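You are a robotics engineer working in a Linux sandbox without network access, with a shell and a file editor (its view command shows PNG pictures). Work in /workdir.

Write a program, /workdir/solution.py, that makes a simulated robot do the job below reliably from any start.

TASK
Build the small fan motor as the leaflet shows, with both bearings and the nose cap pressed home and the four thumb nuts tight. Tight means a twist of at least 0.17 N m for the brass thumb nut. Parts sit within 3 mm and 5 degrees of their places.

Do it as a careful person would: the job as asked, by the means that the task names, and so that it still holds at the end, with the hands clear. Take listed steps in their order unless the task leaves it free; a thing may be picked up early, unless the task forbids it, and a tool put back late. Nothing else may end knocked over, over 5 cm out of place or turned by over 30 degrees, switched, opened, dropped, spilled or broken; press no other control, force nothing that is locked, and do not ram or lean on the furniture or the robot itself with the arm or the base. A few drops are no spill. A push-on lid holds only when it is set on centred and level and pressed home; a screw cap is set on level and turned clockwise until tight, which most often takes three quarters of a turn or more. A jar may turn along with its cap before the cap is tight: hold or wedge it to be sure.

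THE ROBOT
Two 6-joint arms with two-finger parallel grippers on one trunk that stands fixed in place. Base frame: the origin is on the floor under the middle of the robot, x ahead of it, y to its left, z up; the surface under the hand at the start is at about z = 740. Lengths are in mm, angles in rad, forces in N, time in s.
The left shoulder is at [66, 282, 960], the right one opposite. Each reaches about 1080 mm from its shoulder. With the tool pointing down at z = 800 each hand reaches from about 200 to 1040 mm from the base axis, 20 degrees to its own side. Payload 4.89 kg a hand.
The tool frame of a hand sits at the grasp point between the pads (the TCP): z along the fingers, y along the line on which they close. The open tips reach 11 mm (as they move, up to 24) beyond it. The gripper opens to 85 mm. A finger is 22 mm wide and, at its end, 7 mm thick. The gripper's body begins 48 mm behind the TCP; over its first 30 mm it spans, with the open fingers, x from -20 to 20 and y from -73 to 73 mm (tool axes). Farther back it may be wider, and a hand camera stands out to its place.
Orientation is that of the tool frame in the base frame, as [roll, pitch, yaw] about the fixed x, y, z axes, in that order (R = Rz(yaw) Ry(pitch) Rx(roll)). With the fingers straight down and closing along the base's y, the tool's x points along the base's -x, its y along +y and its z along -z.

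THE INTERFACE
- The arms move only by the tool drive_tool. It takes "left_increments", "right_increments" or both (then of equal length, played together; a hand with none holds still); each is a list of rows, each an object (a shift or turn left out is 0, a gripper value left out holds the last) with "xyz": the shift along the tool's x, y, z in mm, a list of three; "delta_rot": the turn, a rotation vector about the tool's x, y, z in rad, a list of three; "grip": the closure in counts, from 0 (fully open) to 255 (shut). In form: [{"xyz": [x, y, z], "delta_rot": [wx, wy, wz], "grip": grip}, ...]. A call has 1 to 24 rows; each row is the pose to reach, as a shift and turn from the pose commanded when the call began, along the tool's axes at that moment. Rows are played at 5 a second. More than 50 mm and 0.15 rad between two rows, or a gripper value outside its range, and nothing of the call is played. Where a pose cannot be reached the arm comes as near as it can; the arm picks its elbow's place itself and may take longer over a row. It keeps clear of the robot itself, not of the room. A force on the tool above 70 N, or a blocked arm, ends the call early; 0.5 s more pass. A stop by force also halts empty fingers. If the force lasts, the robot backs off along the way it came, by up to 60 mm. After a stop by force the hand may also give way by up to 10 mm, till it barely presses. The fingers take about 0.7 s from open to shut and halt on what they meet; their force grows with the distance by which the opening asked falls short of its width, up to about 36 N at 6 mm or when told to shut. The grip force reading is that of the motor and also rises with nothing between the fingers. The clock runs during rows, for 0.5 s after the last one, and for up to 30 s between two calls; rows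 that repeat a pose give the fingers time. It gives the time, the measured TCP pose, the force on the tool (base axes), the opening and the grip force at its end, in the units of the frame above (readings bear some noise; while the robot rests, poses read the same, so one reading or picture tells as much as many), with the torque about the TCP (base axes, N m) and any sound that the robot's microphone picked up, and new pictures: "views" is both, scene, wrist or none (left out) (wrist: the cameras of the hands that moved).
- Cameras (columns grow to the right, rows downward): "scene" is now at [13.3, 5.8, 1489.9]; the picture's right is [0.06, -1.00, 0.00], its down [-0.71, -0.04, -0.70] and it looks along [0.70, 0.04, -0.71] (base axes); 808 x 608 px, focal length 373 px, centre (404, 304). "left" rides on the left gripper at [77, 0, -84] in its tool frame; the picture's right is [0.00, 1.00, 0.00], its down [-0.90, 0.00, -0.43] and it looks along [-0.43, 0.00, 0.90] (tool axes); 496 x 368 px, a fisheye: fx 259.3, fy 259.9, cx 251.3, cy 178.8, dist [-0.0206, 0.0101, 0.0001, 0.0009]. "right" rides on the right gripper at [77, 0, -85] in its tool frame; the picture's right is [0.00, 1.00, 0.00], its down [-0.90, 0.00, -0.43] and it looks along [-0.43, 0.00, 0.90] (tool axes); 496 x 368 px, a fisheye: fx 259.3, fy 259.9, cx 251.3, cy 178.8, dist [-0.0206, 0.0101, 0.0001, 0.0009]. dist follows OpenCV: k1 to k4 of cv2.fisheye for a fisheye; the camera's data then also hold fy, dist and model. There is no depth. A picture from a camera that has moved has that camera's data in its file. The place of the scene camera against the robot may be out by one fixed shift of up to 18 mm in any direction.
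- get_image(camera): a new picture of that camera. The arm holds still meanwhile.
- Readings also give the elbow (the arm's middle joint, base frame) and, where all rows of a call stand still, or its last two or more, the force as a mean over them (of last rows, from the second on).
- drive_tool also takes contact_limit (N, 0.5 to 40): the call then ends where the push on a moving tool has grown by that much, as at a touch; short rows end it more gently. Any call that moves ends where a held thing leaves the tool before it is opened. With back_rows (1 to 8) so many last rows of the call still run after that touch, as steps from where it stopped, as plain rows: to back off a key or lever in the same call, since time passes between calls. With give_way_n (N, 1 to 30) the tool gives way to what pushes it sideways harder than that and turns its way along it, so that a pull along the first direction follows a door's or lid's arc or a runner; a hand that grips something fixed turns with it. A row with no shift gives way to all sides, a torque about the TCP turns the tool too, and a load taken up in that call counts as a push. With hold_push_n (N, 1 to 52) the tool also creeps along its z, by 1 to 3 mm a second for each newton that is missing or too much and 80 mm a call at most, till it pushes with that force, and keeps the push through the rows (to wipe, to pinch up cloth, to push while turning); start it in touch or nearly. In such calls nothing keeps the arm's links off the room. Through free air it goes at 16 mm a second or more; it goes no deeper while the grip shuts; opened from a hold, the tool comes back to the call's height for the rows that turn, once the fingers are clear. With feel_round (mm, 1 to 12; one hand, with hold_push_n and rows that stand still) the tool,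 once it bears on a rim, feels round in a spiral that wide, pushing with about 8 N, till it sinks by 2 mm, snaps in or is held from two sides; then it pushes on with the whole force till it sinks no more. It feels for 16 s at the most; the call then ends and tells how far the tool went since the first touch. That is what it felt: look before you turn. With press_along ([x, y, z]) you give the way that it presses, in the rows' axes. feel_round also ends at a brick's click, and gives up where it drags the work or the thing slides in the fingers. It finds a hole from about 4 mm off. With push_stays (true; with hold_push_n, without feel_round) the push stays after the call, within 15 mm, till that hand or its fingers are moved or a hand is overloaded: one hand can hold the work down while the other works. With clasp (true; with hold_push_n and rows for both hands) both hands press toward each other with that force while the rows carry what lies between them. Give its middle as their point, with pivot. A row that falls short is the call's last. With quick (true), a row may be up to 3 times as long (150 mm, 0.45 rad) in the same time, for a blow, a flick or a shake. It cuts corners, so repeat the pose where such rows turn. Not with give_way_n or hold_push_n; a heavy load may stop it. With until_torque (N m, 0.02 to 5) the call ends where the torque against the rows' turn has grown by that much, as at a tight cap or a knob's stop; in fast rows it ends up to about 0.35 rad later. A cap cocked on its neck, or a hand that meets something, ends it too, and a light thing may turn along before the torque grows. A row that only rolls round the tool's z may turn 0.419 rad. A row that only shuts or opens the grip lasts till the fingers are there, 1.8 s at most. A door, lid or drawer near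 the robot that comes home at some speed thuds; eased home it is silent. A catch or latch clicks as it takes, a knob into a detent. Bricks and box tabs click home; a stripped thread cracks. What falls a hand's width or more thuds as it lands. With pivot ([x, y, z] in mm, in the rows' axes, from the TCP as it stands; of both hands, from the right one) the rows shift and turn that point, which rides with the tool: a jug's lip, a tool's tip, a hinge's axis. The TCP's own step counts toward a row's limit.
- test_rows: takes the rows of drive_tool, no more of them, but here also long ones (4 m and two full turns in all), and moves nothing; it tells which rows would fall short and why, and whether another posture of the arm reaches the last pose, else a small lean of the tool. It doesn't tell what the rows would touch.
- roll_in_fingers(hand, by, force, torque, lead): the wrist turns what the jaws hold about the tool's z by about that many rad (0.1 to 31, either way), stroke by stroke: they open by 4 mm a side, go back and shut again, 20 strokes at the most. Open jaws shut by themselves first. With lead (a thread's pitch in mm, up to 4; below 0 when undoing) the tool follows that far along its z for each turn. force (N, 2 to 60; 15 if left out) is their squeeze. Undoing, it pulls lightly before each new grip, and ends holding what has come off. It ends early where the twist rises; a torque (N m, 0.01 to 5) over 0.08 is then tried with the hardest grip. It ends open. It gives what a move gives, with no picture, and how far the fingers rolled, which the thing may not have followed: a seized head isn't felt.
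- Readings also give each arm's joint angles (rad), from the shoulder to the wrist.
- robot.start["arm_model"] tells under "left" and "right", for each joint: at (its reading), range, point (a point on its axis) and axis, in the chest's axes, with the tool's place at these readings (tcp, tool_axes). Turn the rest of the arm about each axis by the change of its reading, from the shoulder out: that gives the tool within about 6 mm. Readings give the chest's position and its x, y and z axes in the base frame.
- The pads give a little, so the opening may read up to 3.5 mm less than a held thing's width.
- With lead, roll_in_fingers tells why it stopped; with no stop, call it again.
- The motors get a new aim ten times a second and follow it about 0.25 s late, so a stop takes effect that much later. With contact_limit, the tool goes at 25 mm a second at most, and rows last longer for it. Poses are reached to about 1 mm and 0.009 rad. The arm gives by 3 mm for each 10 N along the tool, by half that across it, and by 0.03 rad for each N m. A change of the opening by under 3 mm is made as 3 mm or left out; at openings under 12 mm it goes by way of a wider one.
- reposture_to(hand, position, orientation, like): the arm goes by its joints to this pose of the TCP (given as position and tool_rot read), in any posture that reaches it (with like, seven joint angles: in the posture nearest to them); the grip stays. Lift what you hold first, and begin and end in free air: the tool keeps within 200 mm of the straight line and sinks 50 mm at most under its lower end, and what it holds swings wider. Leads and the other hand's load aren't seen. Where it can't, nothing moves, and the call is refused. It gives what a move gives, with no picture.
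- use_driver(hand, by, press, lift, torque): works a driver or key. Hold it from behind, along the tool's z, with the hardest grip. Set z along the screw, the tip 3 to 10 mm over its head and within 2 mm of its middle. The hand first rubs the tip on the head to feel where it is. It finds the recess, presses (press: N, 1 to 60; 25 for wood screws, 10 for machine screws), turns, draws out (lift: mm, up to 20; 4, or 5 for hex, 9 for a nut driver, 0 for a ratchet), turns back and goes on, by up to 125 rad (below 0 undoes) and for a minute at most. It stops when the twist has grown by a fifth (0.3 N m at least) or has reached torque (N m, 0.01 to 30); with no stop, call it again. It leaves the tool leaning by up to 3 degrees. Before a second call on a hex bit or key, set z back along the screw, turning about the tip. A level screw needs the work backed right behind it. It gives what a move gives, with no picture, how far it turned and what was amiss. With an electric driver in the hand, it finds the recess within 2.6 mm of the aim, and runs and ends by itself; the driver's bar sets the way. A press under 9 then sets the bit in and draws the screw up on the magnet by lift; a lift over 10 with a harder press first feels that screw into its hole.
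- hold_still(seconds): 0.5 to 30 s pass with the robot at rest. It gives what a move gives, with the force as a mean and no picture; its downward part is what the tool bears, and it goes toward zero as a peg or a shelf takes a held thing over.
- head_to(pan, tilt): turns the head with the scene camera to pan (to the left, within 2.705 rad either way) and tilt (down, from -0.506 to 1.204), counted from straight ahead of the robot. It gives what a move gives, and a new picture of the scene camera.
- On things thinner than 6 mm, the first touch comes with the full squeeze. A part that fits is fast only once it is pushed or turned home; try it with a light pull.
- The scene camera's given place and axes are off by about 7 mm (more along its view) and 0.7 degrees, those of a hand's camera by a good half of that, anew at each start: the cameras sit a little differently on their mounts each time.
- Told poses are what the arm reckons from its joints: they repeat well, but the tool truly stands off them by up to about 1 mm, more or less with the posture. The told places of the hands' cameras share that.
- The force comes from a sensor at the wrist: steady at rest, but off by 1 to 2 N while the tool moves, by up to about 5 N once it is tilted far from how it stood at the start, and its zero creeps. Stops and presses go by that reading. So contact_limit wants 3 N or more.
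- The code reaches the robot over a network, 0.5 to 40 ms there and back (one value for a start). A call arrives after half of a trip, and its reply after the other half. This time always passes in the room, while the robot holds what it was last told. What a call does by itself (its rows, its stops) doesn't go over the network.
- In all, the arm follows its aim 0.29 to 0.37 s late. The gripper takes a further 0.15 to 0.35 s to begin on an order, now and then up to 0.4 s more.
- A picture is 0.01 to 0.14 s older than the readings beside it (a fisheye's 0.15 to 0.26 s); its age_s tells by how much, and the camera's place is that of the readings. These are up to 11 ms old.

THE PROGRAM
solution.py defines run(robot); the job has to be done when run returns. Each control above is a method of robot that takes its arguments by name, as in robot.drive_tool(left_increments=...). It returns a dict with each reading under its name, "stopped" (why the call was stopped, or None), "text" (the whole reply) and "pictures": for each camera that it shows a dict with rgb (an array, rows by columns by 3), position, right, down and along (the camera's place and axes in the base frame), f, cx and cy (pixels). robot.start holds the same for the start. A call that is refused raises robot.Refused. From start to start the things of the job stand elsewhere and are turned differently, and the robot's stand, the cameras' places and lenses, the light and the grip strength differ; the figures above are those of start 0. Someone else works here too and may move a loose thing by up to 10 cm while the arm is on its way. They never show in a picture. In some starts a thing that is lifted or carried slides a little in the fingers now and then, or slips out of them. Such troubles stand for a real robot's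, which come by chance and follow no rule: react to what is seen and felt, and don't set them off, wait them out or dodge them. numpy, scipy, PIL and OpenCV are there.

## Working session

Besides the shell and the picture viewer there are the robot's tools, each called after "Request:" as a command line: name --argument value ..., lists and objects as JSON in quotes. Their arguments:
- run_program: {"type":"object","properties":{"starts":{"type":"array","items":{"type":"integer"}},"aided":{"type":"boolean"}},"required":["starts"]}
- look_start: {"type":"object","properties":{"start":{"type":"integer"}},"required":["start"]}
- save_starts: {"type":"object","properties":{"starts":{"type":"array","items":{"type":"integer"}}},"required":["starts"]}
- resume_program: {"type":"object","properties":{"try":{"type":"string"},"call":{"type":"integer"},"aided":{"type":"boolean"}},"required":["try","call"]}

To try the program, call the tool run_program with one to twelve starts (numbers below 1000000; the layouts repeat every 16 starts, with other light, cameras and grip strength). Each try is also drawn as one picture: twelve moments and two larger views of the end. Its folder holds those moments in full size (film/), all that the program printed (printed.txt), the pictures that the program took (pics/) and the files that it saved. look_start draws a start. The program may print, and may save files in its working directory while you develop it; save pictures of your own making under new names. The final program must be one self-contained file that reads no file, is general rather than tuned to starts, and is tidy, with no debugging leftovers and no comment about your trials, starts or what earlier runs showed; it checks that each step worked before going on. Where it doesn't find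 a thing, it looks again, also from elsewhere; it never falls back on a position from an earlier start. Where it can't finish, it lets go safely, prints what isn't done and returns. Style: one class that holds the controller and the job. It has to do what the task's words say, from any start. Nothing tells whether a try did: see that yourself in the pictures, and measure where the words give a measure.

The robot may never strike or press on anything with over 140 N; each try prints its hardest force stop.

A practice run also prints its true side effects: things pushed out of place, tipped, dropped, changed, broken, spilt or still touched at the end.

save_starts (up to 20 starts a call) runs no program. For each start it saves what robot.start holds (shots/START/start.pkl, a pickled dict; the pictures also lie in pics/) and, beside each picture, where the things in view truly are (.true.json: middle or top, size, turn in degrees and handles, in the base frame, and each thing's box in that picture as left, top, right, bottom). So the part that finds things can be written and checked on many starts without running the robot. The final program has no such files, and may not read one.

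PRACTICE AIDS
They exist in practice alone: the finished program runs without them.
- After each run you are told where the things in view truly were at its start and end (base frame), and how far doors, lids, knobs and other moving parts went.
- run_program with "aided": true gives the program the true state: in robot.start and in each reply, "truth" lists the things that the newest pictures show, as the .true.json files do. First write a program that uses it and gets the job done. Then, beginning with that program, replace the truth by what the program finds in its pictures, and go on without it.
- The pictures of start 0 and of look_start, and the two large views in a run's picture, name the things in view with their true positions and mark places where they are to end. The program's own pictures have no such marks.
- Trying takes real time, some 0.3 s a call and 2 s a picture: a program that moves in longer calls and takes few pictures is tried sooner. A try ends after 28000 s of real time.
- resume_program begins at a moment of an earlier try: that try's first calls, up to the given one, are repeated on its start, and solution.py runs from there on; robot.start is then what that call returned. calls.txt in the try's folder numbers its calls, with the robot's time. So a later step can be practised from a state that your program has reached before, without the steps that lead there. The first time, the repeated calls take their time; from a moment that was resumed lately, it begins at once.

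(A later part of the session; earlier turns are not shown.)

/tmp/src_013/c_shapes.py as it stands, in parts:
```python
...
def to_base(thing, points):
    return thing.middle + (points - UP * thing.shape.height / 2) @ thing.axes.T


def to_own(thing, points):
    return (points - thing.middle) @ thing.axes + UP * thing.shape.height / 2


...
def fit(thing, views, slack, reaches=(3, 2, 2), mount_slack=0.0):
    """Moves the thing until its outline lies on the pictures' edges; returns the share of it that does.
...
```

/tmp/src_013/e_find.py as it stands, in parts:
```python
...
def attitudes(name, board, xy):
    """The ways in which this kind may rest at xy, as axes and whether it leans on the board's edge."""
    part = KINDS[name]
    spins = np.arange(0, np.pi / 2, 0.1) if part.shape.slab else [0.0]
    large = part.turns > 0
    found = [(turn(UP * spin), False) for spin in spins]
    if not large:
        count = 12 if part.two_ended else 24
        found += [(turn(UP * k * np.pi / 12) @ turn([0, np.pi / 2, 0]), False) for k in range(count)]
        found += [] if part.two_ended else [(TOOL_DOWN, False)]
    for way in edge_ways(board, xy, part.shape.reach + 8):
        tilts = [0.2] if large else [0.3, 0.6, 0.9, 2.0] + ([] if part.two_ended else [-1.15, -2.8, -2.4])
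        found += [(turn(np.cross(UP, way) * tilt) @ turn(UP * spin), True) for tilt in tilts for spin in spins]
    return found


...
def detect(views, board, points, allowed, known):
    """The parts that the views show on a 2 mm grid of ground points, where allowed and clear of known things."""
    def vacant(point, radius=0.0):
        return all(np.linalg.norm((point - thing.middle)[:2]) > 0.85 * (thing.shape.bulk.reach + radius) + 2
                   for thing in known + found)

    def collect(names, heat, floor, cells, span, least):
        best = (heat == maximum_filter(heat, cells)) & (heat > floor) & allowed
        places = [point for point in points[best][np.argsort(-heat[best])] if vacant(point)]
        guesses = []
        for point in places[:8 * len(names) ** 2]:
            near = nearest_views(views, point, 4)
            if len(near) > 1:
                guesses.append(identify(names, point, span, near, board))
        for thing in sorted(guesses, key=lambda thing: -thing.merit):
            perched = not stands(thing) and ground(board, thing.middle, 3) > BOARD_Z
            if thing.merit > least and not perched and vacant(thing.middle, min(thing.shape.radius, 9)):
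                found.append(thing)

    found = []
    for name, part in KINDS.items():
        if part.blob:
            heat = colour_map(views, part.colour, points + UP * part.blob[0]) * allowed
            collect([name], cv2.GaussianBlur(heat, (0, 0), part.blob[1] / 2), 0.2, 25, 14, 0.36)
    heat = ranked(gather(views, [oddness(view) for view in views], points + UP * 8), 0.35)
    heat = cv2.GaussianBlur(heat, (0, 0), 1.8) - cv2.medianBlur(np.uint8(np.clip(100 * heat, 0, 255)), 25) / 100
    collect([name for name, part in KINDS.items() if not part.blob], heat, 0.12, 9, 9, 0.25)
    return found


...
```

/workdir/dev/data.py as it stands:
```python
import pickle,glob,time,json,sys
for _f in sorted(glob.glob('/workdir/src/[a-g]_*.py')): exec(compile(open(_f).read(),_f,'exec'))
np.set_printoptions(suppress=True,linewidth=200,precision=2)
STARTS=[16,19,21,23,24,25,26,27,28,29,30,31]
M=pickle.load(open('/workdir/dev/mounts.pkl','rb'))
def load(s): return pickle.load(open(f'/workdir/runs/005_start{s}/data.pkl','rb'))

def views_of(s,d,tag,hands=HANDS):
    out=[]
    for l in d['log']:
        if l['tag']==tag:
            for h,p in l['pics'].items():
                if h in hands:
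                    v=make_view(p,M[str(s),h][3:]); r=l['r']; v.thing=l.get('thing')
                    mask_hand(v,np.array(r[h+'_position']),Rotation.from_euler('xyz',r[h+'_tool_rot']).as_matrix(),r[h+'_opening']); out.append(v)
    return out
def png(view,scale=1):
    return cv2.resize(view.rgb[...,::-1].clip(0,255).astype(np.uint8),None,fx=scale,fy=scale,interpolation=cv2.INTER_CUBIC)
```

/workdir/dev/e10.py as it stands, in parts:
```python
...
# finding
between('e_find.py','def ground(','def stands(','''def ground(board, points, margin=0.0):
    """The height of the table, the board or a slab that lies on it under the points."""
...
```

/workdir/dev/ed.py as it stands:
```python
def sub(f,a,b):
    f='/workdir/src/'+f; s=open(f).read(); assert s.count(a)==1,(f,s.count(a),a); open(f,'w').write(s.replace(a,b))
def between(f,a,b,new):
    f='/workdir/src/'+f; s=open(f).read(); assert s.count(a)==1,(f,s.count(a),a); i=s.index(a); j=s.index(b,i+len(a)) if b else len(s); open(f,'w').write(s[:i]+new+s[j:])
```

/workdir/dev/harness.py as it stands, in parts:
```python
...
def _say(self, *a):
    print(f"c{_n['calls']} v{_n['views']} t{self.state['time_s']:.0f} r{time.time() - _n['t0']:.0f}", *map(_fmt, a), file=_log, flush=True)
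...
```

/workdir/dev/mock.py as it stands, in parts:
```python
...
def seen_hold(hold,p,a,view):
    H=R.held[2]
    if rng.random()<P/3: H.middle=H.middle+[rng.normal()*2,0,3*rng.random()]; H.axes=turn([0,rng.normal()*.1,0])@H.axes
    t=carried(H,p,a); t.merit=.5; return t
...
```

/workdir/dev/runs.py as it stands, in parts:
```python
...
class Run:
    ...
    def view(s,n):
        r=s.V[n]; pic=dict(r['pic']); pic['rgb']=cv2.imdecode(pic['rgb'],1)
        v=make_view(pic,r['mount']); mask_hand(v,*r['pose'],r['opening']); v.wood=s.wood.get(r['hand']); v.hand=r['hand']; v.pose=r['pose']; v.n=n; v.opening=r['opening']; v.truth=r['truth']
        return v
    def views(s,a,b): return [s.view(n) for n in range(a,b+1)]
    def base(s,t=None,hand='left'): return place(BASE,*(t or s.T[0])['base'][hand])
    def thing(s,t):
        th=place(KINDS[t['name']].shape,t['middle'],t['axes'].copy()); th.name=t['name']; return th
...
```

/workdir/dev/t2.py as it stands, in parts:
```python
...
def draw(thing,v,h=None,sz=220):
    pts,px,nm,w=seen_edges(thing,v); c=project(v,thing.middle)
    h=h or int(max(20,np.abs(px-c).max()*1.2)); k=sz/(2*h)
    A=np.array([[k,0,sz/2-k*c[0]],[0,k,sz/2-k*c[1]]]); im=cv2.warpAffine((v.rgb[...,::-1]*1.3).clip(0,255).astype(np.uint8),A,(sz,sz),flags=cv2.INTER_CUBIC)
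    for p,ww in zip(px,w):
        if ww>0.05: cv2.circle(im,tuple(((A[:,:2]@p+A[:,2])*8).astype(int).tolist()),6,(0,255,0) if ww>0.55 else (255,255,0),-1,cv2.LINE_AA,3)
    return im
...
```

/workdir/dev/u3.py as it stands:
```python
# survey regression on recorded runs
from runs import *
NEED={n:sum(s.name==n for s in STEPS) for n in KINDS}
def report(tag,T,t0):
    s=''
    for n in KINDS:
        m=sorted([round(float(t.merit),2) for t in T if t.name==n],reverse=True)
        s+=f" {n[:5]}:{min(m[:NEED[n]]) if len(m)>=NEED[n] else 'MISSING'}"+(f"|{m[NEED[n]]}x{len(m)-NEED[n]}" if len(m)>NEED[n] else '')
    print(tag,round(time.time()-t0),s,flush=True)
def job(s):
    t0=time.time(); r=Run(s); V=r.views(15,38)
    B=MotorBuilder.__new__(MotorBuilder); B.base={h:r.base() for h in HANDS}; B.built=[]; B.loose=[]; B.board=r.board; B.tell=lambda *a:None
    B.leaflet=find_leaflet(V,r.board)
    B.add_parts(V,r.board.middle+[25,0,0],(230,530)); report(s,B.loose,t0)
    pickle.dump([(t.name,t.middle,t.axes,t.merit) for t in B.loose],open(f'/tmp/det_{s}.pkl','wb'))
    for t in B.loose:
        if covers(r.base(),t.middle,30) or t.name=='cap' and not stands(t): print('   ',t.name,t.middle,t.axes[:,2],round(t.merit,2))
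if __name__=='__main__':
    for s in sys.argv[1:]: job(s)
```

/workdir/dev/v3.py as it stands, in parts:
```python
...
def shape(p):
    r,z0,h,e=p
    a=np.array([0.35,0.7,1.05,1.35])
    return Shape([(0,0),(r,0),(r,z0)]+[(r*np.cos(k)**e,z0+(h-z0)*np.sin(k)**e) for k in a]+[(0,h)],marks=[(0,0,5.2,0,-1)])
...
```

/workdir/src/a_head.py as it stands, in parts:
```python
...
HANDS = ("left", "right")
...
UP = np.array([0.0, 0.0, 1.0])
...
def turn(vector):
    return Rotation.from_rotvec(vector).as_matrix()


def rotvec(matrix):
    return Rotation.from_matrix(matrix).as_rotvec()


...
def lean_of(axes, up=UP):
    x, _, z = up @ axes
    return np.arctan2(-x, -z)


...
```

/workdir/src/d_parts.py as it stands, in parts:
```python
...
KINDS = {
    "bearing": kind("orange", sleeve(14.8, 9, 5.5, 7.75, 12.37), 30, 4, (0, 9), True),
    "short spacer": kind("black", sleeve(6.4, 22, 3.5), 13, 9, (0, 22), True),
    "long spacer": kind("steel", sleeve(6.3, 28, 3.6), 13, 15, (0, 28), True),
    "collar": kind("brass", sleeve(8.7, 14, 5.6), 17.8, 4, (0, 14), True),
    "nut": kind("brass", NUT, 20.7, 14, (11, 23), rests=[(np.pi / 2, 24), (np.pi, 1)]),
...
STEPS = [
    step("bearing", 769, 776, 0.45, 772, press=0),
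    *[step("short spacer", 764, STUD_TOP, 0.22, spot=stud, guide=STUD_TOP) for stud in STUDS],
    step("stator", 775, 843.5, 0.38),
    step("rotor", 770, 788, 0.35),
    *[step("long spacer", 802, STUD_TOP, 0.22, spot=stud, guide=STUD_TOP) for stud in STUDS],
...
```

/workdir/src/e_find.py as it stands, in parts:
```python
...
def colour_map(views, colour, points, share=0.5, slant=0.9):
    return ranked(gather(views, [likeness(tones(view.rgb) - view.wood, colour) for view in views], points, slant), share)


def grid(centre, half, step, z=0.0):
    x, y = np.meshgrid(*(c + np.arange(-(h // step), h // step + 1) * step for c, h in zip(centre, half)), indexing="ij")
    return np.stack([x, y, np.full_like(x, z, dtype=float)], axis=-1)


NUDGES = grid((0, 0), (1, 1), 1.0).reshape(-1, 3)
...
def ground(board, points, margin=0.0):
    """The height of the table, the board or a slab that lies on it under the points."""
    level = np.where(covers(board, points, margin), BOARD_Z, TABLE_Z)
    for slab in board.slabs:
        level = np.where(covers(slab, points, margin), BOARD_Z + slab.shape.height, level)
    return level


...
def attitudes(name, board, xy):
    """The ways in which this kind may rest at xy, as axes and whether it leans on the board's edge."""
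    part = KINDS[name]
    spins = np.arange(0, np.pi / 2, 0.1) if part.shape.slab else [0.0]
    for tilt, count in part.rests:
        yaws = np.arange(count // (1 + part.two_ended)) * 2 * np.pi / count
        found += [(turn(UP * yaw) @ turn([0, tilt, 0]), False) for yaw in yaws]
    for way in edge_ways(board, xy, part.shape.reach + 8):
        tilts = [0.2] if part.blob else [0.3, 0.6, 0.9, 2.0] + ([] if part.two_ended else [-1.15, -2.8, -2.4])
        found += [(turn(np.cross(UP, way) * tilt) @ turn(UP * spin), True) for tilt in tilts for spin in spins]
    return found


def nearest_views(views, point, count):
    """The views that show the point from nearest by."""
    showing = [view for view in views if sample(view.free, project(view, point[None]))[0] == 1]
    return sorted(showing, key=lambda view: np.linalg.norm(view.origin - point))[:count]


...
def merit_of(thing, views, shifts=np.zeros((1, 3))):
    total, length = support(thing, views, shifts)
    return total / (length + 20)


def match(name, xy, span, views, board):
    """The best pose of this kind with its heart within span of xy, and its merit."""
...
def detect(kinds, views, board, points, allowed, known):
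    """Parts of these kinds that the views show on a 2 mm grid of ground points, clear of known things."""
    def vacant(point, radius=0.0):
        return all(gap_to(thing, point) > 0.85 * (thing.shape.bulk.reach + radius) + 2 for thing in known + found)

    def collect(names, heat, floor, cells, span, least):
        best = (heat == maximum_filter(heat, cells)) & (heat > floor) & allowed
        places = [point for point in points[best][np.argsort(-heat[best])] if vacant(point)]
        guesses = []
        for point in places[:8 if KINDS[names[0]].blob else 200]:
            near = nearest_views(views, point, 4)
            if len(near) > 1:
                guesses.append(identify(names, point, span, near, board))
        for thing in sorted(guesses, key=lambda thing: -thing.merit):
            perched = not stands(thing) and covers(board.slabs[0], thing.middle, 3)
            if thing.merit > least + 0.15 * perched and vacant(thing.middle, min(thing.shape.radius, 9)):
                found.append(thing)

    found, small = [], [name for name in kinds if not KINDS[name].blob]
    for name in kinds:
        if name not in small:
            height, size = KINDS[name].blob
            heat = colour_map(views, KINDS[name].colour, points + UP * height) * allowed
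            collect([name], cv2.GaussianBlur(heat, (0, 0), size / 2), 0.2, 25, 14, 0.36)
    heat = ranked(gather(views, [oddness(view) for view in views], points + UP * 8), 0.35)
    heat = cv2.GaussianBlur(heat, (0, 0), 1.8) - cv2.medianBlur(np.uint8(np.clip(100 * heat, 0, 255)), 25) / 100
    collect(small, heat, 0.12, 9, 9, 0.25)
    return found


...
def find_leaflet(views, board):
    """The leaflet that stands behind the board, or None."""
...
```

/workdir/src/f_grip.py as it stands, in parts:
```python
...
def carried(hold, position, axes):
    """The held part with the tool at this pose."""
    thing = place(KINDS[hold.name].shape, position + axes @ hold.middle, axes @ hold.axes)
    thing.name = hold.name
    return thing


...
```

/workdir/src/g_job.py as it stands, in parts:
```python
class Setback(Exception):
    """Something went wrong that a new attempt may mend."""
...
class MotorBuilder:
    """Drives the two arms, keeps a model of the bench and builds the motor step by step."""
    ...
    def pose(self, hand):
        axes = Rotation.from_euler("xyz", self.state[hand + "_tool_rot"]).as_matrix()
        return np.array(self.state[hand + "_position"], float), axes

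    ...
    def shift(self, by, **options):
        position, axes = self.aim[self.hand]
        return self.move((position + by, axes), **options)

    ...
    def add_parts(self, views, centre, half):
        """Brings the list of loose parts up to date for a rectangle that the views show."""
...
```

```bash
cd /workdir/dev; python3 - <<'E'
from ed import *
sub('e_find.py','''    for tilt, count in part.rests:
''','''    found = [(turn(UP * spin), False) for spin in spins]
    for tilt, count in part.rests:
''')
E
sed -n '/^def attitudes/,/^def nearest/p' ../src/e_find.py
cat > v2.py <<'E'
from runs import *
top=[];bot=[]
for run in ('013_start32','013_start33','013_start35','013_start37','013_start40','013_start43','013_start47'):
  r=Run(run)
  for t in r.T:
    if t['tag']!='carried' or (run=='013_start32' and t['n']>210): continue
    v=r.view(t['n']); th=r.thing(t)
    s=seen_hold(SimpleNamespace(**t['hold']),*v.pose,v)
    d=(s.middle-th.middle)@v.pose[1]; tip=rotvec(s.axes@th.axes.T)@v.pose[1][:,1]
    if np.linalg.norm(d)>2.3 or abs(tip)>0.075:
        print(run,t['n'],t['name'],d,round(tip,2),merit_of(th,[v]),round(s.merit,2),t['true'] and ((t['true']['centre']-th.middle)@v.pose[1],t['true']['tilt']),round(lean_of(v.pose[1]),2),round(t['hold']['lean'],2))
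        h=max(45,int(th.shape.reach*2.6))
        bot.append(np.vstack([draw(th,v,h,180),draw(s,v,h,180)]))
bot+=[0*bot[0]]*(-len(bot)%7)
cv2.imwrite('../m0.png',np.vstack([np.hstack(bot[i:i+7]) for i in range(0,len(bot),7)]))
E
python3 v2.py
```

```text
def attitudes(name, board, xy):
    """The ways in which this kind may rest at xy, as axes and whether it leans on the board's edge."""
    part = KINDS[name]
    spins = np.arange(0, np.pi / 2, 0.1) if part.shape.slab else [0.0]
    found = [(turn(UP * spin), False) for spin in spins]
    for tilt, count in part.rests:
        yaws = np.arange(count // (1 + part.two_ended)) * 2 * np.pi / count
        found += [(turn(UP * yaw) @ turn([0, tilt, 0]), False) for yaw in yaws]
    for way in edge_ways(board, xy, part.shape.reach + 8):
        tilts = [0.2] if part.blob else [0.3, 0.6, 0.9, 2.0] + ([] if part.two_ended else [-1.15, -2.8, -2.4])
        found += [(turn(np.cross(UP, way) * tilt) @ turn(UP * spin), True) for tilt in tilts for spin in spins]
    return found


def nearest_views(views, point, count):
013_start32 119 plate [-2.13  0.    2.68] -0.03 [0.1] 0.24 (array([-0.8 ,  0.23,  0.25]), 0) 0.0 0.0
013_start32 167 nut [ 0.03 -0.    1.99] 0.21 [0.21] 0.33 None 0.52 2.09
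013_start32 174 nut [-0.06  0.    1.41] 0.1 [0.17] 0.27 None 0.52 0.78
013_start33 157 collar [-1.86  0.    2.71] -0.08 [0.26] 0.41 (array([-1.05,  1.07, -0.3 ]), 0) -0.0 -0.0
013_start35 120 long spacer [ 0.09  0.   -1.12] -0.09 [0.22] 0.26 (array([ 0.43,  0.31, -0.2 ]), 0) 0.0 0.0
013_start35 177 nut [-3.   -0.    3.19] 0.02 [0.26] 0.39 None -0.01 -0.0
013_start37 69 short spacer [-0.24  0.   -1.14] -0.5 [0.24] 0.36 (array([-0.48, -0.13, -0.56]), 62) -0.55 1.02
013_start37 145 nut [-4.04 -0.    4.91] 0.02 [0.32] 0.41 None 0.0 0.0
013_start37 176 cap [-0.86 -0.    1.29] -0.2 [0.18] 0.29 None 0.52 -1.05
013_start43 73 stator [ 0.63 -0.    5.68] -0.0 [0.16] 0.67 (array([ 0.18, -0.08,  5.8 ]), 0) -0.0 0.0
013_start47 60 short spacer [-0.75  0.   -0.03] -0.09 [0.25] 0.34 (array([ 0.92, -0.57,  0.3 ]), 0) 0.0 0.0
```

View /workdir/m0.png

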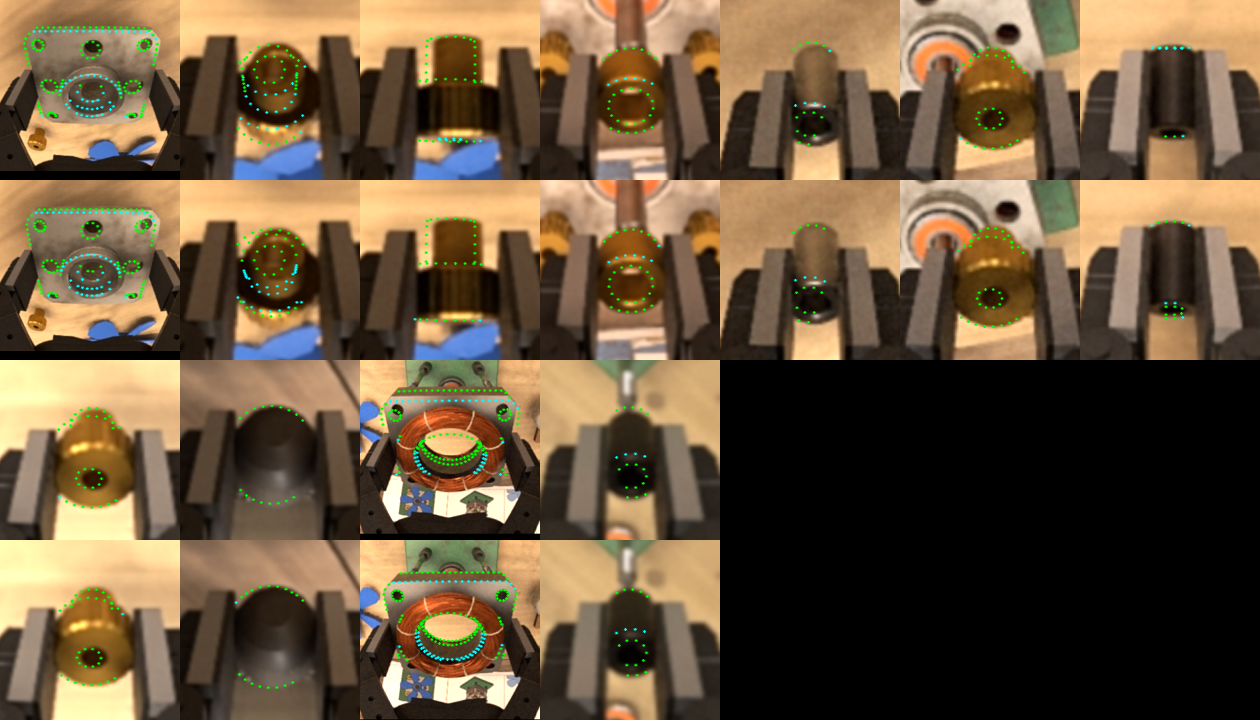

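```bash
cd /workdir/dev; python3 - <<'E'
from ed import *
between('f_grip.py','def seen_hold(',None,'''def seen_hold(hold, position, axes, view):
    """The held part where the view shows it, for it may have slid or tipped between the pads."""
    moves = np.array(list(itertools.product(range(-6, 7), (-1.4, -0.7, 0, 0.7, 1.4), range(-4, 13))))
    trials = []
    for tip in np.linspace(-0.3, 0.3, 7):
        thing = carried(hold, position, axes)
        thing.axes = turn(axes[:, 1] * tip) @ thing.axes
        doubts = np.abs(moves) @ [0.025, 0.01, 0.008] + 0.3 * abs(tip)
        merits = merit_of(thing, [view], moves @ axes.T) - doubts
        thing.middle += axes @ moves[merits.argmax()]
        thing.merit, thing.doubt = merits.max(), doubts[merits.argmax()]
        trials.append(thing)
    near, far = carried(hold, position, axes), max(trials, key=lambda thing: thing.merit)
    for thing, reaches in ((near, (4, 3, 2)), (far, (2, 2))):
        fit(thing, [view], block_diag(axes * [0.6, 1, 1], axes[:, 1:2] * 0.025), reaches)
        thing.merit = merit_of(thing, [view])[0]
    return far if far.merit - far.doubt > near.merit + 0.03 else near
''')
E
cat > u7.py <<'E'
from runs import *
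rng=np.random.default_rng(0); res={}
for run in sys.argv[1:]:
    r=Run(run)
    for t in r.T:
        if t['tag']=='carried' and not (run=='013_start32' and (t['n']>210 or 167<t['n']<180)) and not (run=='013_start37' and t['n']==69):
            v=r.view(t['n']); p,ax=v.pose; hold=SimpleNamespace(**t['hold']); true=carried(hold,p,ax)
            for k in range(2):
                h=SimpleNamespace(**t['hold'])
                if k:
                    h.middle=h.middle-[rng.normal()*0.7,0,rng.uniform(2,8)]; h.axes=turn([0,rng.normal()*0.05,0])@h.axes
                th=seen_hold(h,p,ax,v)
                foot=(to_base(th,np.zeros(3))-to_base(true,np.zeros(3)))@ax
                d=(th.middle-carried(h,p,ax).middle)@ax; tip=rotvec(th.axes@carried(h,p,ax).axes.T)@ax[:,1]
                alarm=np.hypot(d[0],d[2])>2.5 or abs(tip)>0.08
                if alarm and not k: print(run,t['n'],t['name'],d,round(tip,2))
                res.setdefault((t['name'],k>0),[]).append([foot[0],foot[2],rotvec(th.axes@true.axes.T)@ax[:,1],th.merit,alarm,foot[1]])
for k,e in sorted(res.items()):
    e=np.array(e); print(k,len(e),'rms',np.sqrt((e[:,:3]**2).mean(0)),'max',abs(e[:,:3]).max(0),'merit',e[:,3].min().round(2),np.median(e[:,3]).round(2),'alarm',e[:,4].mean().round(2),'y',e[:,5].std().round(2))
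E
(python3 u7.py 013_start32 013_start37 013_start33 013_start35 013_start39 > /tmp/a.txt 2>&1 & python3 u7.py 013_start40 013_start44 013_start43 013_start47 013_start45 > /tmp/b.txt 2>&1; wait); cat /tmp/a.txt; echo; cat /tmp/b.txt
```

```text
013_start32 192 collar [-0.97 -0.86  1.72] -0.08
('bearing', False) 26 rms [0.25 0.31 0.01] max [0.74 0.93 0.02] merit 0.61 0.68 alarm 0.0 y 0.39
('bearing', True) 26 rms [0.75 1.06 0.03] max [1.67 2.49 0.08] merit 0.58 0.68 alarm 0.85 y 0.38
('cap', False) 9 rms [0.23 0.82 0.01] max [0.32 1.15 0.02] merit 0.27 0.38 alarm 0.0 y 0.55
('cap', True) 9 rms [0.94 1.84 0.05] max [1.75 3.33 0.08] merit 0.32 0.4 alarm 0.56 y 0.61
('collar', False) 13 rms [0.46 0.62 0.03] max [1.56 1.69 0.08] merit 0.26 0.35 alarm 0.08 y 0.39
('collar', True) 13 rms [1.05 1.55 0.04] max [1.8  2.56 0.08] merit 0.31 0.36 alarm 0.69 y 0.47
('fan', False) 8 rms [0.12 0.52 0.01] max [0.28 1.29 0.02] merit 0.22 0.24 alarm 0.0 y 0.41
('fan', True) 8 rms [0.91 1.22 0.02] max [1.78 1.74 0.03] merit 0.21 0.25 alarm 0.75 y 0.43
('long spacer', False) 46 rms [0.26 0.5  0.01] max [0.75 1.82 0.02] merit 0.19 0.31 alarm 0.0 y 0.59
('long spacer', True) 46 rms [1.01 2.54 0.05] max [3.47 8.74 0.18] merit 0.11 0.3 alarm 0.78 y 0.67
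('nut', False) 76 rms [0.18 0.27 0.01] max [0.47 0.61 0.03] merit 0.32 0.48 alarm 0.0 y 0.61
('nut', True) 76 rms [0.73 1.12 0.04] max [2.38 3.03 0.14] merit 0.34 0.48 alarm 0.84 y 0.65
('plate', False) 10 rms [0.37 0.49 0.01] max [0.84 0.94 0.01] merit 0.54 0.58 alarm 0.0 y 0.63
('plate', True) 10 rms [0.4  0.54 0.01] max [0.85 1.04 0.01] merit 0.54 0.58 alarm 1.0 y 0.64
('rotor', False) 10 rms [0.76 0.58 0.01] max [1.13 0.84 0.02] merit 0.44 0.52 alarm 0.0 y 0.5
('rotor', True) 10 rms [1.04 2.36 0.03] max [1.63 4.48 0.06] merit 0.41 0.47 alarm 0.4 y 0.51
('short spacer', False) 44 rms [0.35 0.43 0.02] max [0.85 1.65 0.07] merit 0.24 0.33 alarm 0.0 y 0.44
('short spacer', True) 44 rms [0.68 1.6  0.04] max [1.5  4.81 0.08] merit 0.24 0.33 alarm 0.77 y 0.48
('stator', False) 10 rms [0.39 0.45 0.  ] max [0.71 0.7  0.01] merit 0.62 0.66 alarm 0.0 y 0.4
('stator', True) 10 rms [0.61 1.57 0.04] max [1.21 2.54 0.07] merit 0.49 0.64 alarm 0.9 y 0.42

013_start43 73 stator [ 0.61 -0.1   5.7 ] -0.0
013_start47 60 short spacer [-0.83  0.16  0.08] -0.09
('bearing', False) 25 rms [0.26 0.29 0.01] max [0.61 0.7  0.05] merit 0.61 0.67 alarm 0.0 y 0.25
('bearing', True) 25 rms [0.75 1.08 0.03] max [1.43 2.33 0.09] merit 0.6 0.66 alarm 0.72 y 0.25
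('cap', False) 12 rms [0.17 1.15 0.01] max [0.27 1.57 0.02] merit 0.37 0.41 alarm 0.0 y 0.31
('cap', True) 12 rms [0.78 2.21 0.04] max [1.74 3.67 0.09] merit 0.37 0.42 alarm 0.5 y 0.4
('collar', False) 11 rms [0.1  0.24 0.01] max [0.19 0.56 0.01] merit 0.28 0.36 alarm 0.0 y 0.16
('collar', True) 11 rms [1.04 1.95 0.06] max [1.76 3.67 0.16] merit 0.26 0.35 alarm 0.55 y 0.16
('fan', False) 8 rms [0.06 0.23 0.01] max [0.1  0.37 0.01] merit 0.18 0.25 alarm 0.0 y 0.4
('fan', True) 8 rms [1.11 1.23 0.02] max [1.6  2.3  0.04] merit 0.18 0.25 alarm 0.75 y 0.43
('long spacer', False) 45 rms [0.33 0.33 0.01] max [0.74 0.8  0.03] merit 0.2 0.3 alarm 0.0 y 0.38
('long spacer', True) 45 rms [0.75 1.99 0.04] max [1.81 7.52 0.14] merit 0.09 0.29 alarm 0.71 y 0.41
('nut', False) 45 rms [0.3  0.23 0.  ] max [0.61 0.65 0.01] merit 0.28 0.47 alarm 0.0 y 0.49
('nut', True) 45 rms [0.96 1.64 0.03] max [2.07 3.54 0.11] merit 0.3 0.47 alarm 0.76 y 0.51
('plate', False) 13 rms [0.32 0.68 0.01] max [0.73 2.07 0.01] merit 0.52 0.57 alarm 0.0 y 0.4
('plate', True) 13 rms [0.3  0.74 0.01] max [0.65 2.28 0.01] merit 0.52 0.57 alarm 1.0 y 0.41
('rotor', False) 10 rms [0.94 0.6  0.02] max [1.67 1.04 0.03] merit 0.39 0.52 alarm 0.0 y 0.14
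('rotor', True) 10 rms [1.61 2.9  0.02] max [3.25 4.52 0.04] merit 0.3 0.5 alarm 0.6 y 0.15
('short spacer', False) 58 rms [0.37 0.35 0.02] max [1.83 0.86 0.09] merit 0.24 0.33 alarm 0.02 y 0.19
('short spacer', True) 58 rms [0.79 1.6  0.04] max [1.84 5.25 0.09] merit 0.2 0.33 alarm 0.79 y 0.31
('stator', False) 13 rms [0.33 1.61 0.  ] max [0.61 5.7  0.01] merit 0.6 0.64 alarm 0.08 y 0.29
('stator', True) 13 rms [0.5  1.7  0.02] max [1.26 5.59 0.06] merit 0.51 0.64 alarm 0.85 y 0.29
```

```bash
cd /workdir/dev; (python3 u3.py 012_start2 012_start6 012_start14 013_start32 013_start33 013_start35 013_start37 013_start39 > /tmp/a.txt 2>&1 & python3 u3.py 013_start40 013_start41 013_start42 013_start43 013_start44 013_start45 013_start47 > /tmp/b.txt 2>&1; wait); cat /tmp/a.txt /tmp/b.txt
```

```text
012_start2 68  beari:0.84 short:0.76 long :0.55|0.34x5 colla:0.75 nut:0.74 cap:0.78 fan:0.58 stato:0.69 plate:0.85 rotor:MISSING
    cap [ 921.73 -325.1   750.8 ] [-1.    0.08  0.  ] 0.78
012_start6 62  beari:0.84 short:0.74 long :0.59|0.27x3 colla:0.78 nut:0.72 cap:0.82 fan:0.56 stato:0.71 plate:0.81 rotor:0.58
012_start14 63  beari:0.8 short:0.63 long :0.64|0.3x4 colla:0.75 nut:0.69 cap:0.84 fan:0.54 stato:0.72 plate:0.84 rotor:0.59
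013_start32 72  beari:0.66 short:0.72 long :0.6|0.33x4 colla:0.77 nut:0.7 cap:0.68 fan:0.55 stato:0.67 plate:0.82 rotor:0.59
    cap [ 970.51 -306.94  750.8 ] [-0.99  0.16  0.  ] 0.68
013_start33 79  beari:0.83 short:0.76|0.32x1 long :0.67|0.31x4 colla:0.78 nut:0.7 cap:0.84 fan:0.61 stato:0.75 plate:0.86 rotor:0.62
013_start35 71  beari:0.74 short:0.68 long :0.57|0.3x4 colla:0.64 nut:0.72 cap:0.59 fan:0.59 stato:0.69 plate:0.85 rotor:MISSING
    cap [ 829.1  -244.71  752.72] [ 0.54 -0.04 -0.84] 0.59
013_start37 66  beari:0.81 short:0.61 long :0.46|0.29x3 colla:0.76 nut:0.76 cap:0.69|0.27x1 fan:0.57 stato:0.73 plate:0.81 rotor:0.57
    cap [ 910.13 -407.32  750.8 ] [-0.39 -0.92 -0.  ] 0.69
    cap [685.61 281.06 752.46] [-0.98 -0.01 -0.19] 0.27
013_start39 68  beari:0.72 short:0.73|0.36x1 long :0.37|0.3x6 colla:0.71 nut:0.51 cap:0.83 fan:0.58 stato:0.69 plate:0.83 rotor:MISSING
013_start40 75  beari:0.5 short:0.54 long :0.69|0.31x3 colla:0.76 nut:0.69 cap:0.68 fan:0.58 stato:0.7 plate:0.83 rotor:0.58
013_start41 71  beari:0.62|0.42x1 short:0.56 long :0.66|0.36x5 colla:0.79 nut:0.75 cap:0.83 fan:0.58 stato:0.73 plate:0.85 rotor:MISSING
013_start42 67  beari:0.53 short:0.6 long :0.67|0.3x4 colla:0.72 nut:0.77 cap:0.8 fan:0.55 stato:0.69 plate:0.86 rotor:MISSING
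013_start43 62  beari:0.83 short:0.69 long :0.68|0.28x4 colla:0.76 nut:0.5 cap:0.82 fan:0.59 stato:0.71 plate:0.83 rotor:0.58
013_start44 65  beari:0.78 short:0.69 long :0.44|0.32x4 colla:0.74 nut:0.64 cap:0.77 fan:0.55 stato:0.69 plate:0.83 rotor:0.58
    cap [1025.96 -308.07  750.8 ] [-1.    0.07 -0.  ] 0.77
013_start45 66  beari:0.81 short:0.72 long :0.67|0.31x6 colla:0.77 nut:0.74 cap:0.69 fan:0.55 stato:0.69 plate:0.66 rotor:0.53
    cap [ 865.29 -137.08  750.8 ] [-1.   -0.08  0.  ] 0.69
013_start47 63  beari:0.8 short:0.68 long :0.61|0.34x6 colla:0.76 nut:0.67 cap:0.83 fan:0.58 stato:0.64 plate:0.82 rotor:0.56
```

```bash
cd /workdir/dev; cat > v7.py <<'E'
from runs import *
for run,P in (('013_start35',[763.1,136.5]),('013_start39',[713.3,111.3]),('013_start41',[652.1,-30.2]),('013_start42',[582,-68.3]),('012_start2',None)):
    r=Run(run); V=r.views(15,38)
    pts=grid(r.board.middle+[25,0,0],(200,400),2.); pts[...,2]=ground(r.board,pts)
    heat=cv2.GaussianBlur(colour_map(V,'grey',pts+UP*36),(0,0),4.5)
    best=(heat==maximum_filter(heat,25))&(heat>0.2)
    for p,h in zip(pts[best],heat[best]):
        if P is not None and np.linalg.norm(p[:2]-P)>40: continue
        th=match('rotor',p,14,nearest_views(V,p,4),r.board)
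        print(run,p,round(h,2),th.middle,th.axes[:,2],round(th.merit,2))
E
python3 v7.py
```

```text
013_start35 [757.14 133.91 752.  ] 0.74 [763.08 136.53 815.25] [-0. -0.  1.] 0.58
013_start39 [708.99 114.21 752.  ] 0.71 [713.32 111.29 815.25] [-0. -0.  1.] 0.63
013_start41 [650.83 -29.94 752.  ] 0.74 [652.1  -30.22 815.25] [0. 0. 1.] 0.63
013_start42 [582.36 -66.92 752.  ] 0.75 [581.97 -68.25 815.25] [-0. -0.  1.] 0.61
012_start2 [524.51  22.4  740.  ] 0.58 [553.45  43.65 759.17] [ 0.98  0.15 -0.15] 0.17
012_start2 [546.51 -31.6  752.  ] 0.34 [568.24 -37.11 761.  ] [ 0.97  0.24 -0.06] 0.21
012_start2 [ 550.51 -243.6   752.  ] 0.96 [ 558.59 -282.56  768.04] [-0.16 -0.97 -0.16] 0.17
012_start2 [596.51  38.4  752.  ] 0.27 [552.67  26.5  767.92] [-0.99 -0.06 -0.1 ] 0.16
012_start2 [608.51 -11.6  752.  ] 0.24 [588.8  -28.05 771.67] [-0.91 -0.36 -0.2 ] 0.17
012_start2 [766.51 170.4  752.  ] 0.72 [772.8  166.92 815.25] [-0. -0.  1.] 0.6
012_start2 [ 924.51 -205.6   740.  ] 0.95 [ 928.29 -162.04  753.45] [ 0.09  0.99 -0.08] 0.26
012_start2 [924.51 -93.6  740.  ] 0.92 [ 927.51 -139.48  755.5 ] [ 0.03 -0.99 -0.13] 0.24
012_start2 [924.51  34.4  740.  ] 0.76 [939.81  89.66 756.61] [ 0.06  1.   -0.06] 0.14
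012_start2 [924.51 160.4  740.  ] 0.47 [922.25 119.48 757.  ] [ 0.34 -0.93 -0.12] 0.14
```

```bash
cd /workdir/dev; python3 - <<'E'
from ed import *
sub('e_find.py','''    for name in kinds:
        if name not in small:
            height, size = KINDS[name].blob
            heat = colour_map(views, KINDS[name].colour, points + UP * height) * allowed
''','''    for name, part in KINDS.items():
        if name in kinds and part.blob:
            height, size = part.blob
            heat = colour_map(views, part.colour, points + UP * height) * allowed
''')
E
cat >> harness.py <<'E'
# deliberate drops, to practise finding a fallen part again: stator's place in the layout -> kinds to drop and where on the way
_DROPS = {(571.8, 4.0): {'rotor': 0.15}, (468.6, 66.1): {'rotor': 0.3, 'cap': 0.6}, (539.1, 155.4): {'rotor': 0.05, 'fan': 0.3, 'nut': 0.62},
          (804.0, 211.5): {'stator': 0.3, 'plate': 0.3, 'long spacer': 0.65}}
_move = MotorBuilder.move
def _drop_move(self, *goals, **kw):
    if 'drops' not in _n and self.loose:
        st = [t for t in self.loose if t.name == 'stator']
        _n['drops'] = next((dict(v) for k, v in _DROPS.items() if st and np.linalg.norm(st[0].middle[:2] - k) < 6), {})
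    if self.hold and len(goals) > 5 and self.hold.name in _n.get('drops', {}) and np.linalg.norm((goals[-1][0] - self.base[self.hand].middle)[:2]) < 60:
        share = _n['drops'].pop(self.hold.name)
        _move(self, *goals[:max(int(share * len(goals)), 1) + 1], pace=30)
        name, width, self.hold = self.hold.name, self.hold.width, None
        _say(self, 'DELIBERATE DROP', name, self.pose(self.hand)[0])
        self.shift(0, opening=width + 40, rest=5)
        if name == 'rotor':
            self.shift(self.aim[self.hand][1][:, 1] * 45, pace=15, contact_limit=30)
        raise Setback(f'the {name} slipped out of the fingers')
    return _move(self, *goals, **kw)
MotorBuilder.move = _drop_move
E
(python3 u3.py 012_start2 013_start35 013_start39 > /tmp/a.txt 2>&1 & python3 u3.py 013_start41 013_start42 > /tmp/b.txt 2>&1; wait); cat /tmp/a.txt /tmp/b.txt
```

```text
012_start2 67  beari:0.84 short:0.76 long :0.55|0.34x5 colla:0.75 nut:0.74 cap:0.78 fan:0.58 stato:0.69 plate:0.85 rotor:MISSING
    cap [ 921.73 -325.1   750.8 ] [-1.    0.08  0.  ] 0.78
013_start35 62  beari:0.74 short:0.68 long :0.57|0.3x4 colla:0.64 nut:0.72 cap:0.59 fan:0.59 stato:0.69 plate:0.85 rotor:0.58
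    cap [ 829.1  -244.71  752.72] [ 0.54 -0.04 -0.84] 0.59
013_start39 55  beari:0.72 short:0.73|0.36x1 long :0.37|0.3x6 colla:0.71 nut:0.51 cap:0.83 fan:0.58 stato:0.69 plate:0.83 rotor:MISSING
013_start41 72  beari:0.62|0.42x1 short:0.56 long :0.66|0.36x5 colla:0.79 nut:0.75 cap:0.83 fan:0.58 stato:0.73 plate:0.85 rotor:MISSING
013_start42 61  beari:0.53 short:0.6 long :0.67|0.3x4 colla:0.72 nut:0.77 cap:0.8 fan:0.55 stato:0.69 plate:0.86 rotor:MISSING
```

```bash
cd /workdir/dev; cat > u6.py <<'E'
from runs import *
res={}
for run in sys.argv[1:]:
    r=Run(run); C=[t for t in r.T if t['tag']=='confirm']; last={}
    for t in C:
        v=r.view(t['n']); th=r.thing(t); k=t['built']-1
        if k in last: continue
        last[k]=v
        neg=merit_of(th,[last[k-1]],NUDGES).max() if k-1 in last else 0
        res.setdefault((STEPS[k].name,STEPS[k].home,STEPS[k].sight),[]).append((merit_of(th,[v],NUDGES).max(),neg))
for k,e in res.items(): e=np.array(e); print(k,len(e),'pos',np.sort(e[:,0])[:5],np.median(e[:,0]).round(2),'neg',np.sort(e[:,1])[-4:])
E
python3 u6.py $(ls ../runs | grep 013)
```

```text
('bearing', 769, 0.45) 12 pos [0.74 0.76 0.77 0.77 0.77] 0.78 neg [0. 0. 0. 0.]
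('short spacer', 764, 0.22) 47 pos [0.4  0.41 0.42 0.42 0.42] 0.45 neg [0.04 0.04 0.05 0.08]
('stator', 775, 0.38) 11 pos [0.53 0.56 0.59 0.59 0.6 ] 0.61 neg [0.07 0.07 0.07 0.08]
('rotor', 770, 0.35) 11 pos [0.52 0.54 0.55 0.56 0.56] 0.56 neg [0.13 0.14 0.16 0.16]
('long spacer', 802, 0.22) 44 pos [0.28 0.28 0.29 0.3  0.31] 0.38 neg [0.2  0.21 0.21 0.23]
('plate', 830, 0.35) 11 pos [0.53 0.53 0.53 0.53 0.54] 0.54 neg [0.26 0.27 0.28 0.28]
('bearing', 841, 0.38) 9 pos [0.5  0.5  0.51 0.51 0.53] 0.53 neg [0.27 0.3  0.33 0.33]
('nut', 836, 0.35) 42 pos [0.06 0.17 0.25 0.31 0.57] 0.62 neg [0.23 0.24 0.25 0.26]
('collar', 850, 0.28) 9 pos [0.31 0.32 0.34 0.34 0.36] 0.36 neg [0.21 0.23 0.23 0.28]
('fan', 864, 0.16) 9 pos [0.18 0.19 0.2  0.21 0.21] 0.21 neg [0.09 0.1  0.1  0.11]
('cap', 887, 0.25) 7 pos [0.51 0.51 0.51 0.53 0.53] 0.53 neg [-0.01 -0.01 -0.   -0.  ]
```

```bash
cd /workdir/dev; cat > v8.py <<'E'
from runs import *
_id=identify
def identify(names,xy,span,views,board):
    t=_id(names,xy,span,views,board)
    if len(names)==1 and KINDS[names[0]].blob: print(names,xy,t.middle,t.axes[:,2],round(t.merit,2))
    return t
r=Run(sys.argv[1]); V=r.views(15,38)
B=MotorBuilder.__new__(MotorBuilder); B.base={h:r.base() for h in HANDS}; B.built=[]; B.loose=[]; B.board=r.board; B.tell=lambda *a:None
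B.leaflet=find_leaflet(V,r.board); B.needed=lambda:['rotor','plate','cap']
B.add_parts(V,r.board.middle+[25,0,0],(230,530)); print(r.base().middle,[(t.name,t.middle) for t in B.loose])
E
python3 v8.py 013_start41; python3 v8.py 013_start42
```

```text
[810.34 -20.13 757.  ] [('plate', array([ 680.47, -234.16,  760.85])), ('cap', array([ 824.62, -280.12,  763.5 ]))]
[ 709.93 -119.29  757.  ] [('plate', array([ 569.18, -287.22,  760.85])), ('cap', array([ 840.98, -164.43,  763.5 ])), ('cap', array([ 573.39, -204.13,  763.5 ])), ('cap', array([645.32, 273.07, 751.73])), ('cap', array([579.39, 289.05, 750.8 ])), ('cap', array([ 533.54, -135.1 ,  751.37])), ('cap', array([ 533.71, -177.95,  750.8 ]))]
```

```bash
cd /workdir/dev; sed -i 's/^r=Run/import data; data.identify=identify\nr=Run/' v8.py; python3 v8.py 013_start41 | cut -c1-150
```

```text
['plate'] [ 680.83 -233.94  752.  ] [ 680.47 -234.16  760.85] [-0. -0.  1.] 0.85
['plate'] [ 594.83 -403.94  740.  ] [ 604.6  -406.7   748.85] [ 0. -0.  1.] 0.08
['plate'] [ 594.83 -499.94  740.  ] [ 584.86 -498.58  748.85] [0. 0. 1.] 0.03
['plate'] [ 594.83 -229.94  740.  ] [ 600.7  -244.26  755.26] [-0.13  0.05  0.99] 0.09
['plate'] [ 594.83 -153.94  740.  ] [ 605.05 -146.94  754.36] [-0.09  0.02  1.  ] 0.12
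['plate'] [594.83 -63.94 740.  ] [581.55 -49.12 757.05] [-0.21 -0.03  0.98] 0.09
['rotor'] [1054.83 -181.94  740.  ] [1051.6  -145.37  756.64] [-0.15  0.99  0.  ] 0.24
['rotor'] [1032.83  -83.94  740.  ] [1050.24 -128.35  755.42] [ 0.14 -0.99 -0.03] 0.23
['rotor'] [ 594.83 -373.94  740.  ] [ 597.84 -341.46  760.3 ] [ 0.02  1.   -0.  ] 0.1
['rotor'] [1018.83   34.06  740.  ] [1011.63   76.18  752.72] [ 0.14  0.97 -0.21] 0.14
['rotor'] [ 594.83 -549.94  740.  ] [ 597.53 -514.11  760.3 ] [ 0.03  1.   -0.  ] 0.1
['rotor'] [ 594.83 -249.94  740.  ] [ 631.26 -267.18  760.28] [ 1.   -0.04 -0.  ] 0.07
['rotor'] [ 594.83 -125.94  740.  ] [598.33 -96.   760.29] [ 0.01  1.   -0.  ] 0.1
['rotor'] [1006.83  132.06  740.  ] [1019.97  106.65  756.82] [ 0.18 -0.98 -0.09] 0.13
[810.34 -20.13 757.  ] [('plate', array([ 680.47, -234.16,  760.85])), ('cap', array([ 824.62, -280.12,  763.5 ]))]
```

```bash
cd /workdir/dev; cat > v9.py <<'E'
from runs import *
for run in sys.argv[1:]:
    r=Run(run); V=r.views(15,38); lf=find_leaflet(V,r.board)
    pts=grid(r.board.middle+[25,0,0],(230,530),2.); pts[...,2]=ground(r.board,pts)
    own=to_own(lf,pts); ok=(to_own(r.board,pts)[...,0]>-205)&((own[...,2]>4)|(abs(own[...,1])>215))
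    s=run
    for name in ('fan','stator','plate','rotor'):
        T=[t for t in r.T if t['tag']=='found' and t['name']==name]; P=T[0]['middle'] if T else np.array([772.8,166.9,0])
        z,size=KINDS[name].blob
        raw=colour_map(V,KINDS[name].colour,pts+UP*z)
        heat=cv2.GaussianBlur(raw,(0,0),size/2)-0.8*cv2.GaussianBlur(raw,(0,0),1.6*size)
        heat[~ok]=0
        best=(heat==maximum_filter(heat,25))&(heat>0.08); o=np.argsort(-heat[best]); Q=pts[best][o]; H=heat[best][o]
        d=np.linalg.norm((Q-P)[:,:2],axis=1); i=d.argmin()
        s+=f' | {name} #{i}/{len(Q)} h{H[i]:.2f} d{d[i]:.0f}'
    print(s,flush=True)
E
R=($(ls ../runs | grep -E "012|013")); (python3 v9.py ${R[@]:0:8} > /tmp/a.txt 2>&1 & python3 v9.py ${R[@]:8} > /tmp/b.txt 2>&1; wait); cat /tmp/a.txt /tmp/b.txt
```

```text
012_start14 | fan #0/1 h0.55 d3 | stator #0/1 h0.28 d7 | plate #0/12 h0.61 d1 | rotor #0/24 h0.60 d5
012_start2 | fan #0/1 h0.55 d3 | stator #0/1 h0.27 d8 | plate #0/15 h0.59 d1 | rotor #1/23 h0.60 d7
012_start6 | fan #0/1 h0.54 d3 | stator #0/1 h0.27 d7 | plate #0/13 h0.63 d2 | rotor #0/24 h0.62 d5
013_start32 | fan #0/1 h0.54 d3 | stator #0/1 h0.24 d15 | plate #0/14 h0.63 d2 | rotor #1/25 h0.60 d6
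013_start33 | fan #0/1 h0.55 d2 | stator #0/1 h0.28 d8 | plate #0/13 h0.60 d0 | rotor #1/23 h0.60 d4
013_start35 | fan #0/1 h0.54 d3 | stator #0/1 h0.27 d10 | plate #0/13 h0.55 d2 | rotor #0/24 h0.60 d6
013_start37 | fan #0/1 h0.55 d2 | stator #0/1 h0.28 d4 | plate #0/12 h0.62 d1 | rotor #0/25 h0.62 d6
013_start39 | fan #0/1 h0.54 d3 | stator #0/1 h0.26 d9 | plate #0/14 h0.62 d1 | rotor #1/22 h0.57 d5
013_start40 | fan #0/1 h0.54 d3 | stator #0/1 h0.26 d11 | plate #0/15 h0.59 d3 | rotor #1/24 h0.57 d6
013_start41 | fan #0/1 h0.54 d2 | stator #0/1 h0.28 d9 | plate #0/13 h0.60 d2 | rotor #2/24 h0.56 d4
013_start42 | fan #0/1 h0.54 d3 | stator #0/1 h0.24 d13 | plate #0/12 h0.58 d1 | rotor #0/26 h0.61 d1
013_start43 | fan #0/1 h0.54 d3 | stator #0/1 h0.25 d14 | plate #0/14 h0.60 d2 | rotor #0/26 h0.61 d5
013_start44 | fan #0/1 h0.54 d3 | stator #0/1 h0.28 d8 | plate #0/17 h0.63 d0 | rotor #0/26 h0.62 d1
013_start45 | fan #0/1 h0.56 d3 | stator #0/1 h0.25 d11 | plate #0/16 h0.71 d3 | rotor #0/27 h0.66 d3
013_start47 | fan #0/1 h0.54 d3 | stator #0/1 h0.27 d10 | plate #0/11 h0.65 d1 | rotor #0/26 h0.67 d3
```

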